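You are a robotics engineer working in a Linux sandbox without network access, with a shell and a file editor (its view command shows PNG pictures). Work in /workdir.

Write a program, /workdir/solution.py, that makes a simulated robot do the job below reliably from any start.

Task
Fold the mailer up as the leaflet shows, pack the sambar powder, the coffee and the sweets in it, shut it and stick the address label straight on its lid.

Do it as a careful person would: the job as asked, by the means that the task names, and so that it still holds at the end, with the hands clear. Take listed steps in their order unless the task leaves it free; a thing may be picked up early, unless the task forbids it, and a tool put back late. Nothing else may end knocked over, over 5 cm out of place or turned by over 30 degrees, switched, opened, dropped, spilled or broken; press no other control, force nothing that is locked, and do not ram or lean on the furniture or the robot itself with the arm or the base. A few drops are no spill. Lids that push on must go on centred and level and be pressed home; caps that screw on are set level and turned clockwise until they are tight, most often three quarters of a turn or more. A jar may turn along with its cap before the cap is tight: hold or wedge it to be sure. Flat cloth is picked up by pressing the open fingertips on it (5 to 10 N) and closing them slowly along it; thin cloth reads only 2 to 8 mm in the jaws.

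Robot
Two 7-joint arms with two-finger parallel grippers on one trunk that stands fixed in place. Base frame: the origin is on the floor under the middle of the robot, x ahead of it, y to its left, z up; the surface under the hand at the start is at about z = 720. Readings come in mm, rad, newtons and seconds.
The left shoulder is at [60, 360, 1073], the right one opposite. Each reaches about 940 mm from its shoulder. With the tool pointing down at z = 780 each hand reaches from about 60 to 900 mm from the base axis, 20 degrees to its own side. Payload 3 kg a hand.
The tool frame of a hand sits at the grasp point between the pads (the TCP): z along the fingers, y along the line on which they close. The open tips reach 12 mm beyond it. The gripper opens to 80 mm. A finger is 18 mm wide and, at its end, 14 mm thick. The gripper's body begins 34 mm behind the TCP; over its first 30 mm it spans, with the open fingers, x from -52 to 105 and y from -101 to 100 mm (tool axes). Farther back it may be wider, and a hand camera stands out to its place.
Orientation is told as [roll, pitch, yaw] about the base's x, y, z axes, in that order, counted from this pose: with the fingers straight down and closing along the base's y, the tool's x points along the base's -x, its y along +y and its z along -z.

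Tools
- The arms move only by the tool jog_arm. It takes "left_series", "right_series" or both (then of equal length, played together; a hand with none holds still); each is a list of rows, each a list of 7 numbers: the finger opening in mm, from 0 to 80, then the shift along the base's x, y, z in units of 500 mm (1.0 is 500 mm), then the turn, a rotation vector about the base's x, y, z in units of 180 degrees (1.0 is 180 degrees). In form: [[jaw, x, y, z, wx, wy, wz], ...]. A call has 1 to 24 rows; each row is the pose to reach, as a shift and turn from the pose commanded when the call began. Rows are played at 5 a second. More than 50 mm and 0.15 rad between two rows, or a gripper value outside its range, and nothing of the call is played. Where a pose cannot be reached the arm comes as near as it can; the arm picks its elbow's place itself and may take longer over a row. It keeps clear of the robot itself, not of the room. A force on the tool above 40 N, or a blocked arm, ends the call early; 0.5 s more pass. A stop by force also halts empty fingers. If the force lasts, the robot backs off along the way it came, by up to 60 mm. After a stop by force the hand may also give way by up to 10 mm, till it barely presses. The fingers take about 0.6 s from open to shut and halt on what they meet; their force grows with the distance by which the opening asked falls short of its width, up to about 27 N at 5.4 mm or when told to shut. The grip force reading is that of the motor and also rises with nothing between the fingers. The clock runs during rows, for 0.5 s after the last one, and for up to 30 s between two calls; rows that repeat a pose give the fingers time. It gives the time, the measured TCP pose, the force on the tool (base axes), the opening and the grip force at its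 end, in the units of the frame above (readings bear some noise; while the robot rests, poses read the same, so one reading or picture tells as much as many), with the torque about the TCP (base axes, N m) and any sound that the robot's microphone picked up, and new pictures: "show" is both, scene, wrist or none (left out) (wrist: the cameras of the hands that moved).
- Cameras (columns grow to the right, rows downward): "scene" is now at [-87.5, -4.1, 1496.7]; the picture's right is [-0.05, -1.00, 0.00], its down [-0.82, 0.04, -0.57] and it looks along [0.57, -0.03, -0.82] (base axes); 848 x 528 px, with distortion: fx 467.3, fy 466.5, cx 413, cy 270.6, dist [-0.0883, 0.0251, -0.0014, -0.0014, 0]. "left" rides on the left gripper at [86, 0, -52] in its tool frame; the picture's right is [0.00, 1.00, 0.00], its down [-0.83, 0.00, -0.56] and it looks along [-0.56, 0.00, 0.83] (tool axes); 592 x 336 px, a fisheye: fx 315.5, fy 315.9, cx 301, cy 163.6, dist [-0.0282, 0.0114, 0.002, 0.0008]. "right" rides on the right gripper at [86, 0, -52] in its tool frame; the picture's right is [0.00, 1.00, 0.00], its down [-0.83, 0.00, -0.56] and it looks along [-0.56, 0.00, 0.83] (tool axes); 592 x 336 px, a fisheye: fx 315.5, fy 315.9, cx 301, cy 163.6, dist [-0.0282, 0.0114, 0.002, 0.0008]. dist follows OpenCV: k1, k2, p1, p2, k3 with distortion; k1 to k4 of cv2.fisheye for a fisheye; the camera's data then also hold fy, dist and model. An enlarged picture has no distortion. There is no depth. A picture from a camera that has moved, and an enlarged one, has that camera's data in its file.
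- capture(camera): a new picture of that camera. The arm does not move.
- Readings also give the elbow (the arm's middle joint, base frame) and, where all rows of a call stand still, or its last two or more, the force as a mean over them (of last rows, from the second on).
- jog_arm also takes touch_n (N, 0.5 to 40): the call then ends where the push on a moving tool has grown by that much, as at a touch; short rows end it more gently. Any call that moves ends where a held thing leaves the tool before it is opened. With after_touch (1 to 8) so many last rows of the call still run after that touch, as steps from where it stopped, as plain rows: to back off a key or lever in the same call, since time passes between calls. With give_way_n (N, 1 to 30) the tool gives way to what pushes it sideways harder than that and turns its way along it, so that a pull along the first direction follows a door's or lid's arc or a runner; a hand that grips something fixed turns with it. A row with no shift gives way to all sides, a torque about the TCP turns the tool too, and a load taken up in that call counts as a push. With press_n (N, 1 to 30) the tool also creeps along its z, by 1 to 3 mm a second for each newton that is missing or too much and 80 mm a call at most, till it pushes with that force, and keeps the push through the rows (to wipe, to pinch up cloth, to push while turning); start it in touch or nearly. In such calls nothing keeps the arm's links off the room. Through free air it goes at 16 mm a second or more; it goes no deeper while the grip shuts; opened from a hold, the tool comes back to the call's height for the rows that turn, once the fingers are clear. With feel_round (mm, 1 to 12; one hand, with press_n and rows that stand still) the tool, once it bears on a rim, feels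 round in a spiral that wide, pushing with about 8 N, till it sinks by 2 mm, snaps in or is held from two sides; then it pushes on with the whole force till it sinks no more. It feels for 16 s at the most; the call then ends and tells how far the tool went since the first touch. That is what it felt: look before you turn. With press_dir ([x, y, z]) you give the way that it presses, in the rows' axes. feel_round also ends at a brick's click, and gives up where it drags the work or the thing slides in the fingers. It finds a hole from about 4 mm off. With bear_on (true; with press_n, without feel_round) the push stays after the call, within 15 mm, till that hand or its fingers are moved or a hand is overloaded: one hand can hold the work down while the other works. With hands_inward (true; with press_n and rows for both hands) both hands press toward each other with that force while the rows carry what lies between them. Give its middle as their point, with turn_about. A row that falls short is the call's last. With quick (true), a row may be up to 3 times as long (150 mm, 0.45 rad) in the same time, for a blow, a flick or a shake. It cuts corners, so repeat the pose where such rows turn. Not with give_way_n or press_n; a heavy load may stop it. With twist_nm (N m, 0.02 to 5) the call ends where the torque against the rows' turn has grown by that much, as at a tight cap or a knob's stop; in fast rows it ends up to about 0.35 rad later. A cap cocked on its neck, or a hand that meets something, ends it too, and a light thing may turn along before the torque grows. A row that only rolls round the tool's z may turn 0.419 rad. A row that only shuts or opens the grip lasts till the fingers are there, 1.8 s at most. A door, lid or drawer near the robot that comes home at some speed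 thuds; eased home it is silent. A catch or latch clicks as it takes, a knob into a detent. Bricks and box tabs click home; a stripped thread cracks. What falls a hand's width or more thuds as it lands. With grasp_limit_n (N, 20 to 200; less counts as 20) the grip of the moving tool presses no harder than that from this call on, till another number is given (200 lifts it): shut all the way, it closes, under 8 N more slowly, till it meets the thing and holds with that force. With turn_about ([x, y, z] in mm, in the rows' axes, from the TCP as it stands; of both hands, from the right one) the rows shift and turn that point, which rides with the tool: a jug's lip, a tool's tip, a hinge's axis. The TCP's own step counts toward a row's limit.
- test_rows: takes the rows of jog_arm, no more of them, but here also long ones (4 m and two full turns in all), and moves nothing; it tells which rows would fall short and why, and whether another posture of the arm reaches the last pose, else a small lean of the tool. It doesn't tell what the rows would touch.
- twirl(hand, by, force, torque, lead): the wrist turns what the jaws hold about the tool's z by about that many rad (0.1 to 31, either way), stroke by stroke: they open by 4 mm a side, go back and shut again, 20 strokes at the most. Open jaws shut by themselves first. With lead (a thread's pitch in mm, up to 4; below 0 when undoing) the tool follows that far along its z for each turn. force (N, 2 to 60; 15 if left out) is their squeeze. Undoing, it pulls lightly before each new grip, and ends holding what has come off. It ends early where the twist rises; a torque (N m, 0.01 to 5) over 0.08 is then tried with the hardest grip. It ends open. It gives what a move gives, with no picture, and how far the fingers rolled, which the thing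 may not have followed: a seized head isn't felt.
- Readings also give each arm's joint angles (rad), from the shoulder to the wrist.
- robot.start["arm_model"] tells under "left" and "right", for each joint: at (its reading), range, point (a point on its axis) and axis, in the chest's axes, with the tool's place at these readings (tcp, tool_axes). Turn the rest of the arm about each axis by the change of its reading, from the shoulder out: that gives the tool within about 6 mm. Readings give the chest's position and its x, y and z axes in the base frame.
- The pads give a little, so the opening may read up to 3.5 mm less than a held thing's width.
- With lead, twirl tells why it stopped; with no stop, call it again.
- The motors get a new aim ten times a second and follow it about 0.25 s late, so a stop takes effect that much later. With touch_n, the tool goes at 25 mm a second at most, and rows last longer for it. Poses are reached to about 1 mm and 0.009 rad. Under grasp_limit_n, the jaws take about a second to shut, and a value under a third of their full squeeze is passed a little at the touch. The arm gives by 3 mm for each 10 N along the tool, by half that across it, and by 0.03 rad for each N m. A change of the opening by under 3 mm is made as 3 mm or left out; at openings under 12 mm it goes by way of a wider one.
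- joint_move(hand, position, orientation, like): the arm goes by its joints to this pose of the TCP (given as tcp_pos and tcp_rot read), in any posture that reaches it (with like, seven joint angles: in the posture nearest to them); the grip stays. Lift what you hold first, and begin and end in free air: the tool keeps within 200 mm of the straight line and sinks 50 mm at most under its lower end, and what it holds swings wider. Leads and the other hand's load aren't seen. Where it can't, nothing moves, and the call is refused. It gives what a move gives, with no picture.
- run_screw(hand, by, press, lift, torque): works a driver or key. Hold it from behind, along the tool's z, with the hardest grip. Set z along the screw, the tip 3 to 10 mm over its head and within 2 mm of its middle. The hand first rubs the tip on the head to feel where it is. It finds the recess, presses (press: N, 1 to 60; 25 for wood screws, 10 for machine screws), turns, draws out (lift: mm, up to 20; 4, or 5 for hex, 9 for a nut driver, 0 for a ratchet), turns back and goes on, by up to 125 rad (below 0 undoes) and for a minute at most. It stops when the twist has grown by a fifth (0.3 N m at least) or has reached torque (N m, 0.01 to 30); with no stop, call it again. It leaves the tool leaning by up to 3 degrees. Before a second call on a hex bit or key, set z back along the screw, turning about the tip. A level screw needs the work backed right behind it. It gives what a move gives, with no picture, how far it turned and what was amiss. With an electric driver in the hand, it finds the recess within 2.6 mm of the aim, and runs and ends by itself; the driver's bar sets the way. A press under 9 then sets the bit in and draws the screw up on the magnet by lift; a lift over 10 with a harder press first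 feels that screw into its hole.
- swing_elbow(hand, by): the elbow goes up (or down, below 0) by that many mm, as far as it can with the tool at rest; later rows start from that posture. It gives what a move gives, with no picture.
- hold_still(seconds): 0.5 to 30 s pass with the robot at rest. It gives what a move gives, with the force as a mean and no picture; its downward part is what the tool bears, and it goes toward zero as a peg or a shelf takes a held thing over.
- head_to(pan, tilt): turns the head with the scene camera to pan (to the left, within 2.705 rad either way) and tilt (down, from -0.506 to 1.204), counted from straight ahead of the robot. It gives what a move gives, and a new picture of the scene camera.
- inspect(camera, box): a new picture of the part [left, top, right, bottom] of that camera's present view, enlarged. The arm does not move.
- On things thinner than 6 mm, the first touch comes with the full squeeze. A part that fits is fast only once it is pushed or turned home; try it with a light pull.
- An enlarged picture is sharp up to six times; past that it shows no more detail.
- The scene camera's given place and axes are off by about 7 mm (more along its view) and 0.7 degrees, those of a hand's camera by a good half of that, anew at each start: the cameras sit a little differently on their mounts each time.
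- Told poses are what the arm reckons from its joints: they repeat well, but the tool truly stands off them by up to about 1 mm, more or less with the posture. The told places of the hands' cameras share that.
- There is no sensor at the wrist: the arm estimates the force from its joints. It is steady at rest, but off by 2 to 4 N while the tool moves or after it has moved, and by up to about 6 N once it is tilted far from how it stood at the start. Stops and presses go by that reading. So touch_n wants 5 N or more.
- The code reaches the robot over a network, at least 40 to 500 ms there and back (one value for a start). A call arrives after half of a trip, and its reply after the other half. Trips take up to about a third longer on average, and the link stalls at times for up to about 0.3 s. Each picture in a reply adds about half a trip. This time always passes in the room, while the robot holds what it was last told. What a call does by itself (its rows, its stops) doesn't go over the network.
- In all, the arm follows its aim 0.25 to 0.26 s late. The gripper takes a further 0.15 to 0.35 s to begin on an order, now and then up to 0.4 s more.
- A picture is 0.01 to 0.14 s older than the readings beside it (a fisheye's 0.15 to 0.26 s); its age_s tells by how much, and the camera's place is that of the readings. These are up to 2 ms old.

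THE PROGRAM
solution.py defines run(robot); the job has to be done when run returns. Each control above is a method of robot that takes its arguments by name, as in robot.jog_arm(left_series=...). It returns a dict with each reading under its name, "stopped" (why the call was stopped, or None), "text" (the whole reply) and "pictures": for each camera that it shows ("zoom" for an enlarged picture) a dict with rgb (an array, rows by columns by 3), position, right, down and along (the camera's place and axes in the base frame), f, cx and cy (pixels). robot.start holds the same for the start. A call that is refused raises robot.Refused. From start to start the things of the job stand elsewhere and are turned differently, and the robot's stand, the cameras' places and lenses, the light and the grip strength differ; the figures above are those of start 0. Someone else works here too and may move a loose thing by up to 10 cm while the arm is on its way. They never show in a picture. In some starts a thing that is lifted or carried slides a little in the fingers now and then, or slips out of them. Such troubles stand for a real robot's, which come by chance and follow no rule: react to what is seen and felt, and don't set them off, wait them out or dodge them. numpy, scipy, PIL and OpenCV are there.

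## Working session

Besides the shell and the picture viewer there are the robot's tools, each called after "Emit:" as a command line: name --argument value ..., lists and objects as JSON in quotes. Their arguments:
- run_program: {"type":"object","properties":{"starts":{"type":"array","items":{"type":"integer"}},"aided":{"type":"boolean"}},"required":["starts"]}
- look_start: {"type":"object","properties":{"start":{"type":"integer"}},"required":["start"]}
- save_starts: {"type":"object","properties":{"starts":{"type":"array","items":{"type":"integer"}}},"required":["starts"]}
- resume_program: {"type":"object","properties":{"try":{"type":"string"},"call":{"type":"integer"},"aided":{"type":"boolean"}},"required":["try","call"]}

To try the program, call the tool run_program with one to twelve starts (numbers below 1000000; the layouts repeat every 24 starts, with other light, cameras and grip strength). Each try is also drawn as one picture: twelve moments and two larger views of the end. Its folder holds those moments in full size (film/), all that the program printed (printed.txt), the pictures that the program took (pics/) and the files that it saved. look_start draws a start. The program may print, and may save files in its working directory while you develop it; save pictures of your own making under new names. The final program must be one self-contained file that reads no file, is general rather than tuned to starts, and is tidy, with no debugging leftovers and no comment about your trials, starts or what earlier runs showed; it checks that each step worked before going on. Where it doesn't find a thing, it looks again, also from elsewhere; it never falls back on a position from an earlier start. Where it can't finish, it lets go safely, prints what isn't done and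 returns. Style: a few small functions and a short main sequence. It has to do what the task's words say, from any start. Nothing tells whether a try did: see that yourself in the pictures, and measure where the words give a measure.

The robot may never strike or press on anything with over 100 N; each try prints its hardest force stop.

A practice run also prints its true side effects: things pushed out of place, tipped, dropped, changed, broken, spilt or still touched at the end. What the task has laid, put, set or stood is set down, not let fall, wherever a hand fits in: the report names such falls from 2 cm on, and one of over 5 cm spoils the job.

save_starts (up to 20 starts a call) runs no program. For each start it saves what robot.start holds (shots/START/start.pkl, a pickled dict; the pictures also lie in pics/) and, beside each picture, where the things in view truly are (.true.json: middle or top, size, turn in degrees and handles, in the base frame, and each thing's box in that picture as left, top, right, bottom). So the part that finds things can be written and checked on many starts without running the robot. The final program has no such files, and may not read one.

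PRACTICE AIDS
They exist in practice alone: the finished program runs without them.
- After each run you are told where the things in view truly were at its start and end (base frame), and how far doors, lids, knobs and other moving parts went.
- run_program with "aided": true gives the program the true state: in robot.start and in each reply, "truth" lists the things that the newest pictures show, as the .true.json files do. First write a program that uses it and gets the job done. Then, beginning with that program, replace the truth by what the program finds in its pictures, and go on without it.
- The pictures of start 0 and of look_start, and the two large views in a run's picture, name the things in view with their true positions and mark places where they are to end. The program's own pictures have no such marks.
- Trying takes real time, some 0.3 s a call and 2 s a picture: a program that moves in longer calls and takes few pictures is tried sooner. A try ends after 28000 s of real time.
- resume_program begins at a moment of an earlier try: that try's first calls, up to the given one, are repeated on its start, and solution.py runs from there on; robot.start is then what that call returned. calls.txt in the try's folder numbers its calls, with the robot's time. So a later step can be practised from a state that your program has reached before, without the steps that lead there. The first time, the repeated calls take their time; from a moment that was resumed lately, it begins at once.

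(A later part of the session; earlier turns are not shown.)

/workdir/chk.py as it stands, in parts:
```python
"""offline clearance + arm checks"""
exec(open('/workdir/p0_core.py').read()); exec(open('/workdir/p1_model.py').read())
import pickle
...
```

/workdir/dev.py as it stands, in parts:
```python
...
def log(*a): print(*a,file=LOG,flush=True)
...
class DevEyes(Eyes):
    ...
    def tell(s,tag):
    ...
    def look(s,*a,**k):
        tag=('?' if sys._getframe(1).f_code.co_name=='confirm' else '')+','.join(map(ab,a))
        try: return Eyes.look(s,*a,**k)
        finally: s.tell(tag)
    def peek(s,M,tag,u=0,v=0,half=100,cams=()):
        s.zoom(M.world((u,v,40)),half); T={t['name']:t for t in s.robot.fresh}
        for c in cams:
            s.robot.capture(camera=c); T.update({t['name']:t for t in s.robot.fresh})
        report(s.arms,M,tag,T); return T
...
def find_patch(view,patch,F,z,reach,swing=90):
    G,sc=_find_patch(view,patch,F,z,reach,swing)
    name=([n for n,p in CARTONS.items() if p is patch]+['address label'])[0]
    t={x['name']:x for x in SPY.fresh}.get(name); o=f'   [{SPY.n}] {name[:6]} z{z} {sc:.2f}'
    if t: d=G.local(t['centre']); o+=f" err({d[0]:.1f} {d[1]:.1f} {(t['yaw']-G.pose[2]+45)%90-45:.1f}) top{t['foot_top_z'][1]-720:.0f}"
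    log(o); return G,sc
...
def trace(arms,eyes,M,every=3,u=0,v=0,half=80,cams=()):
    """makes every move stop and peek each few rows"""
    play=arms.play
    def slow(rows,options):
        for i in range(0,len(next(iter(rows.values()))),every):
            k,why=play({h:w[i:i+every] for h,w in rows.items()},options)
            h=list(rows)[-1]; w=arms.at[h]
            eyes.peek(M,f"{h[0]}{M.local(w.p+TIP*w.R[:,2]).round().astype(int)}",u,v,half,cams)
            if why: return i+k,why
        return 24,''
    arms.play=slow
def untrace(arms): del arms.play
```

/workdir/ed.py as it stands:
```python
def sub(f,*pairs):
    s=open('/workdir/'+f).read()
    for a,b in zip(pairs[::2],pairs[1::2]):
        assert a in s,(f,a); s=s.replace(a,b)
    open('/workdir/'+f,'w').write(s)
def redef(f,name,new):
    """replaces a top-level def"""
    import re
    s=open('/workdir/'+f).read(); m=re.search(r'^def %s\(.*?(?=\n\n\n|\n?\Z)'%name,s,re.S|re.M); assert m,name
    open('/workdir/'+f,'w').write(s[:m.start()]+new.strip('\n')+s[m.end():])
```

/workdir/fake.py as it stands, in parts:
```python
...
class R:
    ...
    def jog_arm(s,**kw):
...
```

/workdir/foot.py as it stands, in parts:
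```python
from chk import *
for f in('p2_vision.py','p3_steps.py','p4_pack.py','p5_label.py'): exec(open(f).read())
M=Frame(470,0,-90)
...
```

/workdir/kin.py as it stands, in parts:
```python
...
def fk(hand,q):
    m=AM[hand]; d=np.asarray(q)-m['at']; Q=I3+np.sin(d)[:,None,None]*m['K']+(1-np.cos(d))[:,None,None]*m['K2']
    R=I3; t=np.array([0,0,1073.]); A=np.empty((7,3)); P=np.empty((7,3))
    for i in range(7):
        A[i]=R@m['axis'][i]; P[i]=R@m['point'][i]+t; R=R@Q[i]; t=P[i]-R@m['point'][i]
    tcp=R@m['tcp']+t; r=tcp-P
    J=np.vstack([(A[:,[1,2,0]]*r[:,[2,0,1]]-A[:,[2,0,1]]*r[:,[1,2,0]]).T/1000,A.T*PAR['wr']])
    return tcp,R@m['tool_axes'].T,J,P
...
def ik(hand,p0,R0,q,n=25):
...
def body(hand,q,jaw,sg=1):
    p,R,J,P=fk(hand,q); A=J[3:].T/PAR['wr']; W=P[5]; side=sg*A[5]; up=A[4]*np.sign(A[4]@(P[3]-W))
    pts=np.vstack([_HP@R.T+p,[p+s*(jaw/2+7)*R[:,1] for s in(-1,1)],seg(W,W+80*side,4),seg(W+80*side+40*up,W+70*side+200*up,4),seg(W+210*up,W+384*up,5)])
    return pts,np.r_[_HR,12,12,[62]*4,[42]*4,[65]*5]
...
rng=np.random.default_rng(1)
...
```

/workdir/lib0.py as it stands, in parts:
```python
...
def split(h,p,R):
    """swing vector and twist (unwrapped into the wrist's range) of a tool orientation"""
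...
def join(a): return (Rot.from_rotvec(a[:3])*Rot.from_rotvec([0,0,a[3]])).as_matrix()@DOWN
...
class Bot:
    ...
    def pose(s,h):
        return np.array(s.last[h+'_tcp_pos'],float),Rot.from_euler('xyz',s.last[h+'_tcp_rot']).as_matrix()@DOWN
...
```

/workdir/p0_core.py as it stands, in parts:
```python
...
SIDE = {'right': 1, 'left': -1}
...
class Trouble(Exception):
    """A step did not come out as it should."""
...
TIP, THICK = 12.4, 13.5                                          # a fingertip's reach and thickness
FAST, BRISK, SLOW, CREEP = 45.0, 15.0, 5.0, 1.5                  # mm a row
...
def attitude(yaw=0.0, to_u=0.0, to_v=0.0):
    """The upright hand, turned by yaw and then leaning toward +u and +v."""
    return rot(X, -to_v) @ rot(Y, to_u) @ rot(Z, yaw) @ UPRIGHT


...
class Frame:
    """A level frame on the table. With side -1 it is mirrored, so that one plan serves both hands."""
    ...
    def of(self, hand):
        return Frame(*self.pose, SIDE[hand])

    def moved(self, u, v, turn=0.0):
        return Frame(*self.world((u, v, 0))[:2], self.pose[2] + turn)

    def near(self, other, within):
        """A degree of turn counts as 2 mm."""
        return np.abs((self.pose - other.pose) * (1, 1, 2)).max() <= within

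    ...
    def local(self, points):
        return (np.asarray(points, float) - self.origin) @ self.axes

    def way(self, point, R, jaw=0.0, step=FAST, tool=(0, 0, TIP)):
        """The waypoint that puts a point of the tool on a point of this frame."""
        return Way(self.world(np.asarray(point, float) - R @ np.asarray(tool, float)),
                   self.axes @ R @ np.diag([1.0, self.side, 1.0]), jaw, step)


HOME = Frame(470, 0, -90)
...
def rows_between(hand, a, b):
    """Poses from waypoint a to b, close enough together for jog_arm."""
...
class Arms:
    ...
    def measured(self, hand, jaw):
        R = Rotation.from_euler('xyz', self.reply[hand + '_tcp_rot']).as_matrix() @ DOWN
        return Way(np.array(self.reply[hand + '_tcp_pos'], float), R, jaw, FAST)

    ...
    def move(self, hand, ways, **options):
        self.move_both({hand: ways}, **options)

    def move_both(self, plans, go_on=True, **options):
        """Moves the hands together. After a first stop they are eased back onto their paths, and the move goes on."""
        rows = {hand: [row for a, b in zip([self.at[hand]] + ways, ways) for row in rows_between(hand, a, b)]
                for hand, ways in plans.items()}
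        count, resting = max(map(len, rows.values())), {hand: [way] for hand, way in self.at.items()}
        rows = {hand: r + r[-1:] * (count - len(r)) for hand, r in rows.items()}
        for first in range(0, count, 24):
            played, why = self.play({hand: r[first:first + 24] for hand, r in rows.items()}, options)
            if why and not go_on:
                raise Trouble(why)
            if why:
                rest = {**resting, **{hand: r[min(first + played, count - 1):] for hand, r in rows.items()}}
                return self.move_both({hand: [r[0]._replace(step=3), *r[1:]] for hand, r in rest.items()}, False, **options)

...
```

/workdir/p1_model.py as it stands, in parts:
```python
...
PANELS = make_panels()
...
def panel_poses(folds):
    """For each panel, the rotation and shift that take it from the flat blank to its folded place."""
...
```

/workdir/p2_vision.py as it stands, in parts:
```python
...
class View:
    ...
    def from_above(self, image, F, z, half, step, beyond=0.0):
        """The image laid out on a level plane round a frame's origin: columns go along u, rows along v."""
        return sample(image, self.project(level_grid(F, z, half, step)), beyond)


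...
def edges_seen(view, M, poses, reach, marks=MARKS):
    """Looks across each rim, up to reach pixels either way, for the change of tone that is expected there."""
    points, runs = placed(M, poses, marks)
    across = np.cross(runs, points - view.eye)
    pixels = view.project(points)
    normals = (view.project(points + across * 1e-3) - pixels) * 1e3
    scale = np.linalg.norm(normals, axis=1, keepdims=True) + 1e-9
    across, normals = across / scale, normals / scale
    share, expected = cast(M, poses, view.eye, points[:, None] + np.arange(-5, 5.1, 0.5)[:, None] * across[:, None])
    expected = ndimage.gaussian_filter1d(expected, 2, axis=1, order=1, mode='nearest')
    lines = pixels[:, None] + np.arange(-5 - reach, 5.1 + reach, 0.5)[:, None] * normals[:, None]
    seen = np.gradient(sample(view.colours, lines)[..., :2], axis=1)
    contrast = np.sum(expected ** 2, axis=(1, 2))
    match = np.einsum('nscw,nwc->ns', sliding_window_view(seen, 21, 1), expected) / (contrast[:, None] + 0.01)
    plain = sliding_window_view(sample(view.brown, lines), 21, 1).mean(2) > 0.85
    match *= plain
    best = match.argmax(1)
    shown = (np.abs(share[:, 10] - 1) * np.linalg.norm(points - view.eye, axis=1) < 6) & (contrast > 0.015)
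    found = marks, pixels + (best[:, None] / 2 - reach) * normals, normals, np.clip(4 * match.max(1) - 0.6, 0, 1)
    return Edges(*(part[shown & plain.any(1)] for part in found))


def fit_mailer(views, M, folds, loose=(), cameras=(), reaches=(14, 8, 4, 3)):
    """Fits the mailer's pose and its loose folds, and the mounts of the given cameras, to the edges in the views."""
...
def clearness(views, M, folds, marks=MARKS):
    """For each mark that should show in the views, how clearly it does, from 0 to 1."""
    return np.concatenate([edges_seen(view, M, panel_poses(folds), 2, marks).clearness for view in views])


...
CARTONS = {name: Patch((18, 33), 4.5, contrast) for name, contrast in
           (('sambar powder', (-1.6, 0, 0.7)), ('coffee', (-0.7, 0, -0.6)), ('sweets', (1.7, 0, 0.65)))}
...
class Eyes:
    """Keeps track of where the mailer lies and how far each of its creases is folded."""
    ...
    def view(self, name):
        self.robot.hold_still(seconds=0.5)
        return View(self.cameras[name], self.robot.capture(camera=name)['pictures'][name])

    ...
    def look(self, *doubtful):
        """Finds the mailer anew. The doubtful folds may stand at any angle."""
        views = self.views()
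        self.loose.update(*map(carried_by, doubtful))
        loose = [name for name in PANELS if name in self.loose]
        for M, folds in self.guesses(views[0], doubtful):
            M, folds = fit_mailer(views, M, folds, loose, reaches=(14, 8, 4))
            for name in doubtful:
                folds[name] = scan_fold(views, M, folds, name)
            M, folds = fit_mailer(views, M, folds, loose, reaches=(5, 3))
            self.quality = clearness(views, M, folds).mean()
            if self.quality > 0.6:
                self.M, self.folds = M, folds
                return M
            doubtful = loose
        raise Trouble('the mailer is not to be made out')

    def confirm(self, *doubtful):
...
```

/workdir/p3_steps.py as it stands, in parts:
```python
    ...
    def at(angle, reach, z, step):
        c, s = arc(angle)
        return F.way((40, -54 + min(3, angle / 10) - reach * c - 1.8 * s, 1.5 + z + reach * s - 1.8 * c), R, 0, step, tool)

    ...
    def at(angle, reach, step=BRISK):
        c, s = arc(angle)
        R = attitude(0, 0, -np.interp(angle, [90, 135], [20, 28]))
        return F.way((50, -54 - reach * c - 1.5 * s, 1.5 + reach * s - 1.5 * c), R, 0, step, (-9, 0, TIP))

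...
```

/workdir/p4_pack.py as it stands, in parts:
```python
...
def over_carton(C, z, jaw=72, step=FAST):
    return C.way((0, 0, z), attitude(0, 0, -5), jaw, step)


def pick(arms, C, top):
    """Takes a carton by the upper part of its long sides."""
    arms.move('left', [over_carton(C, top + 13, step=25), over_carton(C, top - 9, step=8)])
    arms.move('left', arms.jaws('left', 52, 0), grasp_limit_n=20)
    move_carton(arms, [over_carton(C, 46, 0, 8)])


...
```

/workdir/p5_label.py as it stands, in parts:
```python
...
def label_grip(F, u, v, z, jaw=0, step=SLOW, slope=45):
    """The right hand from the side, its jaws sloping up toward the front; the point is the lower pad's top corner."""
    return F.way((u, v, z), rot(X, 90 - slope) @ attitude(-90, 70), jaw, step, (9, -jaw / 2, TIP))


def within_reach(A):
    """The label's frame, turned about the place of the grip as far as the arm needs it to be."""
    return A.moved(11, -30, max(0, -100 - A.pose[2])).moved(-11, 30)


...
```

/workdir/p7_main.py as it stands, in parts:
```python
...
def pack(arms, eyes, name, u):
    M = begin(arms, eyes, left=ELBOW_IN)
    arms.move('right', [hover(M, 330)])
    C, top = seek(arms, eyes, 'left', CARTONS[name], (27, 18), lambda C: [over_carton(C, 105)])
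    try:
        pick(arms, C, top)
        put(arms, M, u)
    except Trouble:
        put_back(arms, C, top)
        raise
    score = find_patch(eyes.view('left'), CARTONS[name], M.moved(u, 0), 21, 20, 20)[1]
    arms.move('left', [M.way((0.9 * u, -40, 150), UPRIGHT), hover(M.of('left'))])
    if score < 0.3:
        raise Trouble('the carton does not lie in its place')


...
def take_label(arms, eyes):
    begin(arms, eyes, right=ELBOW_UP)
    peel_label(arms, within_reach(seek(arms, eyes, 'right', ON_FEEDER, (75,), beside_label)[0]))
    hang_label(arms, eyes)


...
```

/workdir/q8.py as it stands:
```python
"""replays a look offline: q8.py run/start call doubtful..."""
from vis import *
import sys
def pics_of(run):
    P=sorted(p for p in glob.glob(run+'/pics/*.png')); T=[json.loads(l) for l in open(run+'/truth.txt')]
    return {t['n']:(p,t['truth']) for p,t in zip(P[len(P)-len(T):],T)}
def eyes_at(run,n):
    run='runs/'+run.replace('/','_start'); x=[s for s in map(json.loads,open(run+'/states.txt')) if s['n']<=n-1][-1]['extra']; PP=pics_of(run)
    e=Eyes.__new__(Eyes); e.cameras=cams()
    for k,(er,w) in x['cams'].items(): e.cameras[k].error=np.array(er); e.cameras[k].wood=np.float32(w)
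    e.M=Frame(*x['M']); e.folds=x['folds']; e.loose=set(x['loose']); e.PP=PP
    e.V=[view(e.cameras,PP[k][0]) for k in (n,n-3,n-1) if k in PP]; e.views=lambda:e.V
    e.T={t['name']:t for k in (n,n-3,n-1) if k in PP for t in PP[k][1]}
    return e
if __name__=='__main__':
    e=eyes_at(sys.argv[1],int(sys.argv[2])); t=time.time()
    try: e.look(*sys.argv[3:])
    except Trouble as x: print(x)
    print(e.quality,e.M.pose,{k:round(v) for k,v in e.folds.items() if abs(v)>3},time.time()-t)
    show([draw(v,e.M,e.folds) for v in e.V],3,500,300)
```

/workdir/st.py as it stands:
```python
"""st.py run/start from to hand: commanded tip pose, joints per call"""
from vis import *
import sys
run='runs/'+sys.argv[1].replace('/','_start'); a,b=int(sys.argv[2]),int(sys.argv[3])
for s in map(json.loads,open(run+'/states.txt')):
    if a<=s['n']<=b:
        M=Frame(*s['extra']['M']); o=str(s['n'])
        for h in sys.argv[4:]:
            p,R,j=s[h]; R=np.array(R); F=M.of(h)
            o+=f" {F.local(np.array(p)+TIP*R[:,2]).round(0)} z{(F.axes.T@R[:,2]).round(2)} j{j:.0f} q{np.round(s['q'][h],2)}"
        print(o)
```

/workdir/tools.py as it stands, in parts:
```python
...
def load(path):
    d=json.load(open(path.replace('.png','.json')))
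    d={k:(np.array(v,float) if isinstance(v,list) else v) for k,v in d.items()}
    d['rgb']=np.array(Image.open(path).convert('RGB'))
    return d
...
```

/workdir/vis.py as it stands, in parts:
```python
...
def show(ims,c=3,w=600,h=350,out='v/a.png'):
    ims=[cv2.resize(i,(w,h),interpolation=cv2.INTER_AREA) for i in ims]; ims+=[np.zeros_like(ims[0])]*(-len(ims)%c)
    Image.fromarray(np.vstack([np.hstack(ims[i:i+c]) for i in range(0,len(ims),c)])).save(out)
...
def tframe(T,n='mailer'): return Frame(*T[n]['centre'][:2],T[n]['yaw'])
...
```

```bash
cd /workdir && sed -i "s/| grep -E/| sed -E 's# [LR]W=-[0-9]+\/0| [LR]I=1.\/1##g' | grep -E/" ls_ && ./ls_ 083 130
```

```text
== 083_start24
[167] ?LFE t=279 Q0.69 M(530 -80 -108) LFE=87
[178] ?LO t=300 Q0.67 M(530 -80 -108) LO=44
  [322] STOP stopped in row 6 (left hand): the force on the tool passed its limit at 40 N (the readings are from after the 
  [351] STOP stopped in row 2 (left hand): the force on the tool passed its limit at 62 N (the readings are from after the 
[406] ? t=673 Q0.62 M(489 -108 -87)
[461] ?l t=796 Q0.84 M(500 -107 -87) l=90 t=94 LW=84/95
[471]  t=806 Q0.85 M(500 -106 -87) LW=80/95
[510] ?l t=908 Q0.90 M(500 -107 -87) LW=74/95
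== 083_start27
  [101] || right SHORT: row 16 (row 16: the arm would meet the other arm; short by 12.0 mm and 0.035 rad)
  [102] || right SHORT: row 2 (row 2: the arm would meet the other arm; short by 5.0 mm and 0.017 rad)
  [102] >> Could not fold the back wall: out of reach, approached as far as the arm can: row 2 (row 2: the arm would meet the othe
[115] b t=169 Q0.61 M(452 145 -98) ERR(0.5 1.7 -0.2) TILT18 f=77 RFE=12/-0
[122] ? t=180 Q0.81 M(453 144 -98) TILT6 f=93/84 b=12 t=-28 RFE=-3
[142] ?b t=224 Q0.83 M(448 147 -98) f=79 b=57 t=-9/1
[206] ?LO t=348 Q0.69 M(520 110 -99) b=72 LO=44
[264] ?RBE t=454 Q0.68 M(530 -140 -75) RBE=91
[272] ?RFE t=470 Q0.68 M(530 -140 -75) RFE=87
[283] ?RO t=492 Q0.64 M(530 -140 -75) RO=45
[294]  t=518 Q0.68 M(529 -141 -75) RO=90 RT=90 RI=90
[432] ? t=723 Q0.65 M(490 51 -97)
[498]  t=857 Q0.82 M(502 48 -97) RW=81/94
  [505] STOP stopped in row 5 (right hand): the force on the tool passed its limit at 52 N (the readings are from after the
  [506] STOP stopped in row 8 (right hand): the force on the tool passed its limit at 54 N (the readings are from after the
  [506] >> Could not peel the label off: stopped in row 8 (right hand): the force on the tool passed its limit at 54 N (the readin
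  [508] || right SHORT: row 1 (row 1: joint 4 at its end (1 is at the shoulder); short by 39.0 mm and 0.0 rad)
  [509] || right SHORT: row 3 (row 3: joint 4 at its end (1 is at the shoulder); short by 5.0 mm and 0.0 rad)
  [514] || right SHORT: row 1 (row 1: joint 4 at its end (1 is at the shoulder); short by 16.0 mm and 0.105 rad)
  [515] || right SHORT: row 3 (row 3: joint 4 at its end (1 is at the shoulder); short by 3.0 mm and 0.017 rad)
  [515] >> Could not peel the label off: out of reach, approached as far as the arm can: row 3 (row 3: joint 4 at its end (1 is at
  [517] || right SHORT: row 2 (row 2: the arm would meet the robot's body; short by 12.0 mm and 0.0 rad)
  [518] || right SHORT: row 1 (row 1: the arm would meet the robot's body; short by 3.0 mm and 0.0 rad)
GAVE UP
== 083_start29
[66] ?f t=84 Q0.68 M(495 -30 -89) f=28
  [351] STOP stopped in row 2 (left hand): the force on the tool passed its limit at 40 N (the readings are from after the 
[378] ? t=664 Q0.61 M(489 -29 -90)
[406] ? t=715 Q0.58 M(490 -28 -90)
  [406] >> Could not fold the left wing: the mailer is not to be made out
[427] ? t=748 Q0.58 M(489 -28 -90)
  [427] >> Could not fold the left wing: the mailer is not to be made out
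GAVE UP
== 083_start32
[210] RO,RBE,RFE t=400 Q0.88 M(490 111 -96) ERR(1.6 -0.2 0.0)
  [229] || right SHORT: row 4 (row 4: joint 6 at its end (1 is at the shoulder); short by 3.0 mm and 0.087 rad)
  [230] || right SHORT: row 2 (row 2: joint 6 at its end (1 is at the shoulder); short by 3.0 mm and 0.07 rad)
  [230] >> Could not fold the right side: out of reach, approached as far as the arm can: row 2 (row 2: joint 6 at its end (1 is a
  [256] || right SHORT: row 4 (row 4: joint 6 at its end (1 is at the shoulder); short by 3.0 mm and 0.07 rad)
  [257] || right SHORT: row 2 (row 2: joint 6 at its end (1 is at the shoulder); short by 4.0 mm and 0.105 rad)
  [257] >> Could not fold the right side: out of reach, approached as far as the arm can: row 2 (row 2: joint 6 at its end (1 is a
GAVE UP
```

```bash
cd /workdir && export OMP_NUM_THREADS=1
./lg 083_start29 | sed -n '/## 6/,/## 9/p' | cut -c1-100; ./lg 083_start24 | sed -n '/## 6/,/## 9/p' | grep -v '##' | cut -c1-70; python3 st.py 083/24 319 325 left | cut -c1-110; python3 st.py 083/24 349 354 left | cut -c1-110; python3 - <<'EOF'
from q8 import *
ims=[]
for r in ('24','29'):
    PP=pics_of('runs/083_start'+r)
    ns=[int(l.split(']')[0].split('[')[1]) for l in open('runs/083_start%s/log.txt'%r) if ' z21 ' in l]
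    for n in ns:
        ims.append(load(PP[n][0])['rgb']); T={t['name']:t for t in PP[n][1]}; 
        M=tframe(T) if 'mailer' in T else M
        print(r,n,[(k[:3],M.local(T[k]['centre']).round(1).tolist(),(T[k]['yaw']-M.pose[2]+45)%90-45) for k in CARTONS if k in T])
show(ims,3,480,272)
EOF
```

```text
## 6 pack the sambar powder @277
[288]  t=524 Q0.86 M(489 -30 -90)
   [292] sambar z27 0.93 err(1.1 0.8 -0.5) top27
   [295] sambar z27 0.85 err(0.1 0.8 -0.5) top27
   [295] sambar z18 0.87 err(0.1 -5.7 -0.5) top27
   [305] sambar z21 0.77 err(0.2 1.6 -0.1) top21
## 7 pack the coffee @306
[315]  t=568 Q0.86 M(489 -30 -90)
   [319] coffee z27 0.84 err(1.3 1.3 -0.5) top27
   [322] coffee z27 0.82 err(0.3 0.3 0.0) top27
   [322] coffee z18 0.86 err(0.3 -6.2 -0.5) top27
   [332] coffee z21 0.57 err(0.3 1.3 0.4) top21
## 8 pack the sweets @333
[342]  t=608 Q0.86 M(489 -28 -90)
   [346] sweets z27 0.92 err(0.1 0.3 -0.5) top27
   [349] sweets z27 0.85 err(0.1 0.3 -0.5) top27
   [349] sweets z18 0.88 err(-0.9 -5.7 -0.5) top27
  [351] STOP stopped in row 2 (left hand): the force on the tool passed its limit at 40 N (the readi
   [360] sweets z21 0.45 err(1.0 -0.1 -0.5) top21
## 9 fold the right wing @361
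[287]  t=494 Q0.87 M(489 -109 -87)
   [291] sambar z27 0.87 err(2.4 -1.1 0.0) top27
   [294] sambar z27 0.77 err(-0.1 -1.1 0.0) top27
   [294] sambar z18 0.89 err(-0.1 -7.1 0.0) top27
   [304] sambar z21 0.73 err(-0.4 -1.2 0.1) top21
[314]  t=532 Q0.87 M(489 -109 -87)
   [318] coffee z27 0.79 err(2.6 -0.5 0.0) top27
   [321] coffee z27 0.72 err(1.1 0.5 0.0) top27
   [321] coffee z18 0.89 err(0.1 -6.5 0.0) top27
  [322] STOP stopped in row 6 (left hand): the force on the tool passe
   [332] coffee z21 0.52 err(-0.1 -0.8 1.2) top21
[342]  t=571 Q0.87 M(489 -108 -87)
   [346] sweets z27 0.81 err(0.8 2.4 0.0) top27
   [349] sweets z27 0.83 err(0.8 -1.1 0.0) top27
   [349] sweets z18 0.87 err(0.7 -6.7 -0.5) top27
  [351] STOP stopped in row 2 (left hand): the force on the tool passe
   [360] sweets z21 0.55 err(0.4 0.7 -0.8) top21
319 [364. -65. 105.] z[ 0.05  0.07 -1.  ] j72 q[ 2.07  0.88 -1.43  2.74  1.36  0.8   0.14]
320 [364. -65. 105.] z[ 0.05  0.07 -1.  ] j72 q[ 2.07  0.88 -1.43  2.74  1.36  0.8   0.14]
321 [364. -65. 105.] z[ 0.05  0.07 -1.  ] j72 q[ 2.07  0.88 -1.43  2.74  1.36  0.8   0.14]
322 [365. -59.  10.] z[ 0.05  0.07 -1.  ] j72 q[ 1.77  0.99 -1.04  2.61  1.69  0.72 -0.05]
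323 [365. -58.   9.] z[ 0.05  0.07 -1.  ] j72 q[ 1.77  0.99 -1.04  2.6   1.69  0.73 -0.04]
324 [365. -58.   9.] z[ 0.05  0.07 -1.  ] j0 q[ 1.77  0.99 -1.04  2.6   1.69  0.72 -0.04]
325 [365. -58.  46.] z[ 0.05  0.07 -1.  ] j0 q[ 1.86  0.92 -1.17  2.66  1.56  0.74  0.02]
349 [ 428. -117.  105.] z[ 0.06  0.07 -1.  ] j72 q[ 2.18  0.87 -1.52  2.94  1.44  0.79  0.07]
350 [ 433. -110.    9.] z[ 0.06  0.07 -1.  ] j72 q[ 1.78  0.96 -1.03  2.78  1.86  0.73 -0.19]
351 [ 434. -110.   11.] z[ 0.06  0.06 -1.  ] j0 q[ 1.78  0.96 -1.04  2.78  1.84  0.73 -0.18]
352 [ 433. -110.    9.] z[ 0.06  0.07 -1.  ] j0 q[ 1.77  0.96 -1.03  2.78  1.86  0.73 -0.2 ]
353 [ 433. -110.   46.] z[ 0.06  0.07 -1.  ] j0 q[ 1.87  0.87 -1.18  2.84  1.72  0.7  -0.14]
354 [220. -30.  98.] z[-0.    0.09 -1.  ] j0 q[ 2.    0.89 -1.27  2.46  1.32  0.8  -0.22]
24 304 [('sam', [46.7, -6.5, 12.0], np.float64(0.0)), ('cof', [-361.7, -62.2, 18.0], np.float64(36.0)), ('swe', [-429.5, -112.7, 18.0], np.float64(40.0))]
24 332 [('sam', [46.7, -6.5, 12.0], np.float64(0.0)), ('cof', [-46.4, -5.6, 12.0], np.float64(2.0)), ('swe', [-429.5, -112.7, 18.0], np.float64(40.0))]
24 360 [('sam', [46.7, -6.5, 12.0], np.float64(0.0)), ('cof', [-46.4, -5.6, 12.0], np.float64(2.0)), ('swe', [-0.3, -5.0, 12.0], np.float64(-1.0))]
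29 305 [('sam', [46.0, -4.0, 12.0], np.float64(0.0)), ('cof', [-372.0, 70.0, 18.0], np.float64(-41.0)), ('swe', [-317.0, 134.0, 18.0], np.float64(-37.0))]
29 332 [('sam', [47.0, -5.0, 12.0], np.float64(0.0)), ('cof', [-45.0, -5.0, 12.0], np.float64(0.0)), ('swe', [-315.0, 134.0, 18.0], np.float64(-37.0))]
29 360 [('sam', [47.0, -5.0, 12.0], np.float64(0.0)), ('cof', [-45.0, -5.0, 12.0], np.float64(0.0)), ('swe', [-0.0, -5.0, 12.0], np.float64(0.0))]
```

View /workdir/v/a.png

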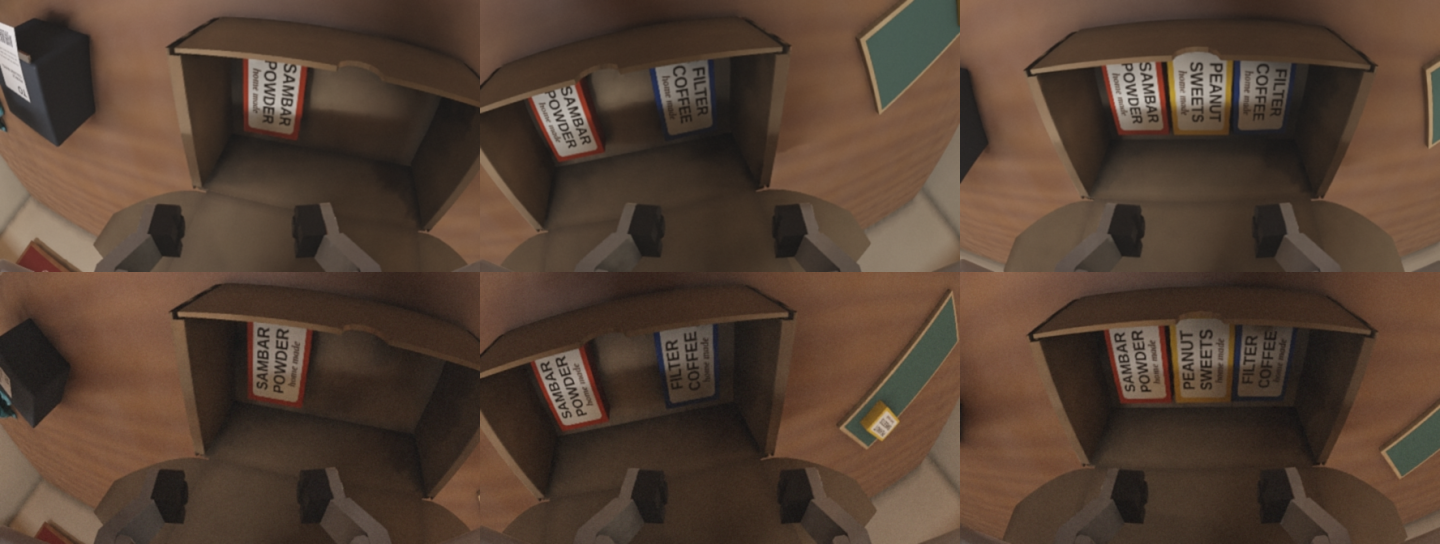

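```bash
cd /workdir && export OMP_NUM_THREADS=1 && cat > q11.py <<'EOF'
from q8 import *
import re
for r in ('071/26','083/24','083/27','083/29'):
    run='runs/'+r.replace('/','_start')
    for l in open(run+'/log.txt'):
        if ' z18 ' in l:
            n=int(re.findall(r'\d+',l)[0]); name=[k for k in CARTONS if k[:6]==l.split()[1]][0]
            e=eyes_at(r,n); v=e.V[0]; t={x['name']:x for x in e.PP[n][1]}[name]; C=Frame(*t['centre'][:2],t['yaw']+90)
            p=CARTONS[name]; F=find_patch(v,p,C,27,10,10)[0]
            s=v.from_above(v.colours,F,27,(24,40),0.1)@np.array(p.contrast)
            def half(prof):
                g=ndimage.gaussian_filter1d(prof,6,order=1); m=len(g)//2; k=int(m*0.62)
                return (m+k+g[m+k:].argmax()-g[:m-k].argmin())/20
            P=p._replace(half=eval(sys.argv[1]))
            print(r,name[:4],half(s[150:650].mean(0)),half(s[:,120:360].mean(1)),' '.join(f'{find_patch(v,P,C,z,20,10)[1]:.2f}' for z in (18,22.5,27,31.5,36)))
EOF
python3 q11.py "(18,31.2)"
```

```text
071/26 samb 18.2 33.3 0.80 0.84 0.82 0.73 0.54
071/26 coff 18.15 33.2 0.79 0.81 0.75 0.62 0.41
071/26 coff 18.1 33.25 0.78 0.78 0.74 0.61 0.41
071/26 swee 18.25 33.35 0.82 0.85 0.86 0.82 0.71
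083/24 samb 17.95 32.95 0.81 0.84 0.79 0.65 0.44
083/24 coff 17.9 32.9 0.82 0.81 0.75 0.62 0.43
083/24 swee 17.85 32.8 0.80 0.83 0.83 0.77 0.65
083/27 samb 18.25 33.3 0.80 0.84 0.83 0.72 0.53
083/27 coff 18.2 33.25 0.82 0.84 0.79 0.68 0.48
083/27 swee 18.2 33.35 0.80 0.83 0.85 0.81 0.67
083/29 samb 18.2 33.25 0.80 0.84 0.82 0.73 0.58
083/29 coff 18.1 33.35 0.79 0.82 0.81 0.73 0.58
083/29 swee 18.15 33.3 0.81 0.83 0.84 0.77 0.63
```

```bash
cd /workdir && export OMP_NUM_THREADS=1 && python3 - <<'EOF'
from ed import *
redef('p7_main.py','seek','''
def seek(arms, eyes, hand, patch, z, approach):
    """Finds a thing on the hand's side of the table, and again from close by."""
    for u, v in ((380, -50), (220, -80), (470, 40)):
        arms.move(hand, [HOME.of(hand).way((u, v, 260), attitude(0, 0, 20), 80)])
        found, score = find_patch(eyes.view(hand), patch, HOME.moved(SIDE[hand] * u, v + 70), z, 300)
        for _ in range(3):
            if score < 0.5:
                break
            aim = found
            arms.move(hand, approach(aim))
            found, score = find_patch(eyes.view(hand), patch, aim, z, 130)
            if score > 0.5 and found.near(aim, 20):
                return found
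    raise Trouble('it is nowhere to be seen')
''')
sub('p7_main.py',"    C, top = seek(arms, eyes, 'left', CARTONS[name], (27, 18), lambda C: [over_carton(C, 105)])\n",
"    C = seek(arms, eyes, 'left', CARTONS[name], 27, lambda C: [over_carton(C, 105)])\n    C, top = gauge_carton(arms, eyes, CARTONS[name], C)\n")
sub('p7_main.py',"ON_FEEDER, (75,), beside_label)[0]","ON_FEEDER, 75, beside_label)")
sub('p4_pack.py','def pick(arms','''def gauge_carton(arms, eyes, patch, C):
    """Gives the carton's frame and height, on the board or beside it: views from two heights agree for the right one."""
    high = eyes.view('left')
    arms.move('left', [over_carton(C, 44, step=25)])
    low = eyes.view('left')
    found = {top: [find_patch(view, patch, C, top, 20, 10) for view in (low, high)] for top in (27, 18)}
    top = min(found, key=lambda top: np.linalg.norm(found[top][0][0].origin - found[top][1][0].origin))
    if found[top][0][1] < 0.5:
        raise Trouble('the carton has moved')
    return found[top][0][0], top


def pick(arms''')
sub('p4_pack.py',"[over_carton(C, top + 13, step=25), over_carton(C, top - 9, step=8)]","[over_carton(C, z, step=8) for z in (top + 10, top - 9)]")
EOF
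cat > q12.py <<'EOF'
from q8 import *
e=eyes_at(sys.argv[1],int(sys.argv[2]))
M,folds=fit_mailer(e.V,e.M,e.folds,[n for n in PANELS if n in e.loose],reaches=(14,8,4,3))
print(M.pose,{k:round(v) for k,v in folds.items() if k in e.loose})
ims=[]
for v in e.V:
    E=edges_seen(v,M,panel_poses(folds),2); print(len(E.clearness),E.clearness.mean()); im=v.picture['rgb'].copy()
    for p,c in zip(E.pixels,E.clearness): cv2.circle(im,tuple(np.int32(p)),2,(int(255*(1-c)),int(255*c),0),-1)
    ims.append(im)
show(ims,3,560,330)
EOF
python3 q12.py 083/29 406
```

```text
[488.94 -27.22 -90.33] {'lid': -1, 'tuck': 0, 'right wing': 107, 'left wing': 1}
254 0.7199505362270928
54 0.17534061586800773
267 0.5213849542683644
```

View /workdir/v/a.png

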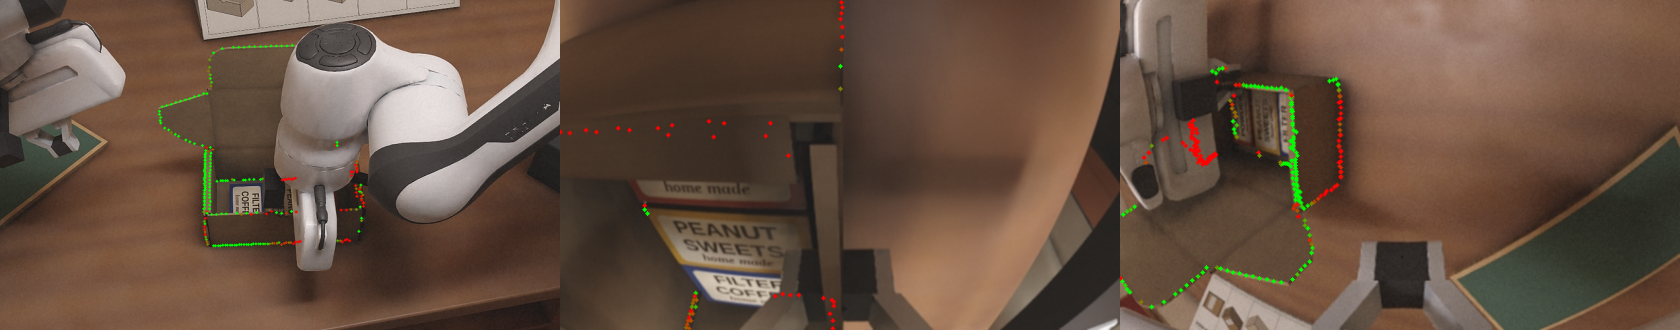

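```bash
cd /workdir && export OMP_NUM_THREADS=1 && python3 - <<'EOF'
from ed import *
sub('p2_vision.py','''    shown = (np.abs(share[:, 10] - 1) * np.linalg.norm(points - view.eye, axis=1) < 6) & (contrast > 0.015)
''','''    distances = np.linalg.norm(points - view.eye, axis=1)
    shown = (np.abs(share[:, 10] - 1) * distances < 6) & (distances > 150) & (contrast > 0.015)
''','''        views = self.views()
        self.loose.update''','''        views, fits = self.views(), []
        self.loose.update''','''            self.quality = clearness(views, M, folds).mean()
            if self.quality > 0.6:
                self.M, self.folds = M, folds
                return M
            doubtful = loose
        raise Trouble('the mailer is not to be made out')
''','''            fits.append((clearness(views, M, folds).mean() - 0.04 * bool(fits), M, folds))
            if fits[-1][0] > 0.65:
                break
            doubtful = loose
        quality, M, folds = max(fits, key=lambda fit: fit[0])
        if not quality > 0.5:
            raise Trouble('the mailer is not to be made out')
        self.M, self.folds = M, folds
        return M
''')
sub('dev.py','''        try: return Eyes.look(s,*a,**k)
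        finally: s.tell(tag)''','''        try: return Eyes.look(s,*a,**k)
        finally: s.quality=clearness(s.V,s.M,s.folds).mean(); s.tell(tag)
    def views(s):
        s.V=Eyes.views(s); return list(s.V)''')
sub('q8.py','print(e.quality,','print(clearness(e.V,e.M,e.folds).mean(),')
s=open('p0_core.py').read()
s=s[:s.index("    def move_both(")]+'''    def rows(self, plans):
        """For each row of a move, the poses of the hands that take part."""
        paths = {hand: [row for a, b in zip([self.at[hand]] + ways, ways) for row in rows_between(hand, a, b)]
                 for hand, ways in plans.items()}
        return [{hand: path[:i + 1][-1] for hand, path in paths.items()} for i in range(max(map(len, paths.values())))]

    def move_both(self, plans, **options):
        """Moves the hands together. After a first stop, or a row just out of reach, they are eased back onto their paths."""
        rows, resting, stops, why = self.rows(plans), dict(self.at), 0, ''
        while rows:
            easing = why and self.rows({hand: [way._replace(step=SLOW)] for hand, way in {**resting, **rows[0]}.items()})
            played, why = self.play((easing or rows)[:24], options)
            rows = rows if easing else rows[played - 1:]
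            stops += bool(self.reply['stopped'])
            aims = {} if self.reply['stopped'] else rows.pop(0)
            if stops > 1 or any(np.linalg.norm(way.p - self.at[hand].p) > 20 for hand, way in aims.items()):
                raise Trouble(why)

    def play(self, rows, options):
        """One call of jog_arm. Gives the number of the row at which it ended, and why if it ended early."""
        def numbers(start, way):
            return np.r_[np.clip(way.jaw, 0, 80), (way.p - start.p) / 500, Rotation.from_matrix(way.R @ start.R.T).as_rotvec() / np.pi].tolist()

        series = {hand + '_series': [numbers(self.at[hand], row[hand]) for row in rows] for hand in rows[0]}
        self.reply = self.robot.jog_arm(**series, **options)
        self.heard += self.reply['text']
        why = self.reply['stopped'] or ''.join(re.findall('out of reach.*', self.reply['text']))
        played = min(len(rows), int((re.findall(r'row (\\d+)', why) or [24])[0]))
        self.at.update(rows[played - 1])
        if why:
            short = [hand for hand in SIDE if self.reply['stopped'] or f'{hand} hand out of reach' in self.reply['text']]
            self.at.update({hand: self.measured(hand, self.at[hand].jaw) for hand in short})
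        return played, why
'''
open('p0_core.py','w').write(s)
s=open('dev.py').read()
a=s.index("    def slow(rows"); b=s.index("    arms.play=slow")
s=s[:a]+'''    def slow(rows,options):
        for i in range(0,len(rows),every):
            k,why=play(rows[i:i+every],options)
            h=list(rows[0])[-1]; w=arms.at[h]
            eyes.peek(M,f"{h[0]}{M.local(w.p+TIP*w.R[:,2]).round().astype(int)}",u,v,half,cams)
            if why: return i+k,why
        return len(rows),''
'''+s[b:]
open('dev.py','w').write(s)
EOF
python3 fake.py | tail -1; grep -h SHORT runs/083_start32/log.txt | head -1; grep -h ">> Could" runs/083_start32/log.txt | head -1 | cut -c150-; python3 st.py 083/27 501 506 right | cut -c1-110; python3 mv.py -r 083_start27 -n 3 -w 400 -o v/b.png >/dev/null; python3 - <<'EOF'
from PIL import Image
import glob
f=sorted(glob.glob('/workdir/runs/083_start27/film/*.png')); print([x[-12:] for x in f[-4:]], Image.open(f[-1]).size, Image.open('/workdir/runs/083_start27/film.png').size)
EOF
sed -n 504,507p runs/083_start27/calls.txt
```

```text
stick the label on True 755 457
  [229] || right SHORT: row 4 (row 4: joint 6 at its end (1 is at the shoulder); short by 3.0 mm and 0.087 rad)
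ort by 3.0 mm and 0.07 rad)
501 [435. -30. 260.] z[ 0.04 -0.34 -0.94] j80 q[-0.15 -0.24  0.1   2.51  0.01  1.22 -0.06]
502 [ 307. -105.  145.] z[-0.93  0.29 -0.24] j60 q[ 0.01  0.09 -0.26  2.98  1.73  1.34 -0.74]
503 [ 307. -105.  145.] z[-0.93  0.29 -0.24] j60 q[ 0.01  0.09 -0.26  2.98  1.73  1.34 -0.74]
504 [ 307. -105.  145.] z[-0.93  0.29 -0.24] j60 q[ 0.01  0.09 -0.26  2.98  1.73  1.34 -0.74]
505 [ 286. -146.  108.] z[-0.93  0.29 -0.24] j60 q[-0.51  0.28  0.28  3.    1.8   1.28 -0.95]
506 [ 282. -149.  100.] z[-0.93  0.27 -0.24] j60 q[-0.5   0.33  0.28  2.97  1.78  1.27 -0.96]
['/08_505s.png', '/09_695s.png', '/10_775s.png', '/11_893s.png'] (640, 400) (1280, 1000)
504 869.2 s capture
505 871.6 s jog_arm
506 873.6 s jog_arm
507 875.3 s jog_arm
```

```bash
cd /workdir && export OMP_NUM_THREADS=1 && cat > k7.py <<'EOF'
from kin import *
print(AM['right']['range'].T)
def sols(h,w,n=150):
    S=[]; rg=AM[h]['range']
    for i in range(n):
        q,e,P=ik(h,w.p,w.R,rng.uniform(*rg.T),150)
        p,R,_,_=fk(h,q)
        if e<1 and np.abs(R-w.R).max()<0.02 and q[1]>0 and not any(np.abs(q-s[0]).max()<0.45 for s in S): S.append((q,P))
    return sorted(S,key=lambda s:s[1][3][1])
if __name__=='__main__':
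    A=within_reach(Frame(338,-176,-120)); w=label_grip(A,52,-32,66,60)
    for q,P in sols('right',w):
        B,r=body('right',q,60,1); print(q,P[3].round(),P[5].round(),round((B[17:,2]-r[17:]).min()-720))
EOF
python3 k7.py; cat k6.py | cut -c1-220
```

```text
[[-2.86 -1.73 -2.86  0.1  -2.86 -0.58 -3.65]
 [ 2.86  1.73  2.86  3.04  2.86  3.12  2.08]]
[-1.66  1.47  0.46  2.64 -2.31 -0.31  2.08] [  70. -684. 1030.] [ 207. -422.  772.] -10
[-1.92  1.39  0.89  3.04  0.61  0.01 -0.52] [  12. -683. 1080.] [ 221. -383.  936.] 46
[-1.8   1.28  1.01  2.95  1.22  0.15 -0.97] [  57. -683. 1122.] [ 256. -398.  939.] 46
[-1.73  1.54  0.59  2.56 -2.8  -0.27 -3.65] [  54. -681. 1014.] [ 252. -442.  773.] -33
[-1.95  1.41  0.53  3.04 -0.61  0.01  0.33] [ -21. -676. 1052.] [ 166. -371.  889.] 46
[-1.88  1.66  0.89  2.61  2.45 -0.29 -2.41] [  26. -675.  992.] [ 315. -449.  852.] -8
[-2.21  1.57  0.36  2.93 -1.39  0.29  0.88] [-105. -631.  995.] [ 155. -378.  844.] 46
[-2.69  1.73  0.24  2.91 -1.62  0.76  0.92] [-201. -509.  944.] [ 155. -380.  840.] 46
[-0.95  0.52  0.61  2.92  1.73  1.05 -1.08] [ 224. -509. 1313.] [ 265. -403.  937.] 46
[ 0.15  0.42 -0.29  2.95  1.89  1.51 -0.98] [ 263. -353. 1328.] [ 257. -399.  938.] 46
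[ 1.08  0.8  -0.9   3.    2.23  2.04 -0.74] [ 240. -159. 1257.] [ 238. -390.  939.] 46
[ 2.07  1.59 -0.4   3.01 -2.32  2.12  0.48] [-62. -69. 990.] [ 161. -372.  877.] 46
"""map of box poses that work for a stage: k6.py stage..."""
from kin import *
from multiprocessing import Pool
import sys
def code(F):
    F={k:v for k,v in F.items() if not k.startswith('crease_front') or 'ERR' in k}
    k=' '.join(F)
    for c,t in (('E','ERR'),('C','-'),('5',':q'),('W','wall'),('N','near'),('F','far'),('d','dq'),('z','elz'),('.','')):
        if t in k: return c
def job(a):
    n,pose=a; M=Frame(*pose)
    b=fresh({h:hover(M.of(h)) for h in SIDE},{'left':UP,'right':OUT}); e=FakeEyes(b,{'M':pose,'folds':dict.fromkeys(PANELS,0)},None)
    vis.place_box=lambda *a:None
    if n==13: b.arms.move('right',[label_grip(M.moved(250,0),11,-6,190,step=25)]); b.rows=[]; stick_label(b.arms,M.moved(20,-3))
    else: STAGES[n][1](b.arms,e,*STAGES[n][2:])
    F=flags(b.rows,575+max(0,M.pose[1]+50),M=M); return code(F),F
XS,YS,WS=(410,440,470,500,530),(150,100,50,0,-50,-100,-150),(-70,-80,-90,-100,-110)
if __name__=='__main__':
  print(WS,YS)
  for n in map(int,sys.argv[1:]):
    A=[(n,(x,y,w)) for x in XS for w in WS for y in YS]; O=Pool(2).map(job,A)
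    R=np.array([o[0] for o in O]).reshape(len(XS),len(WS),len(YS)); print(STAGES[n][0],summary([o[1] for o in O]))
    for x,row in zip(XS,R): print(x,'  '.join(''.join(c) for c in row))
```

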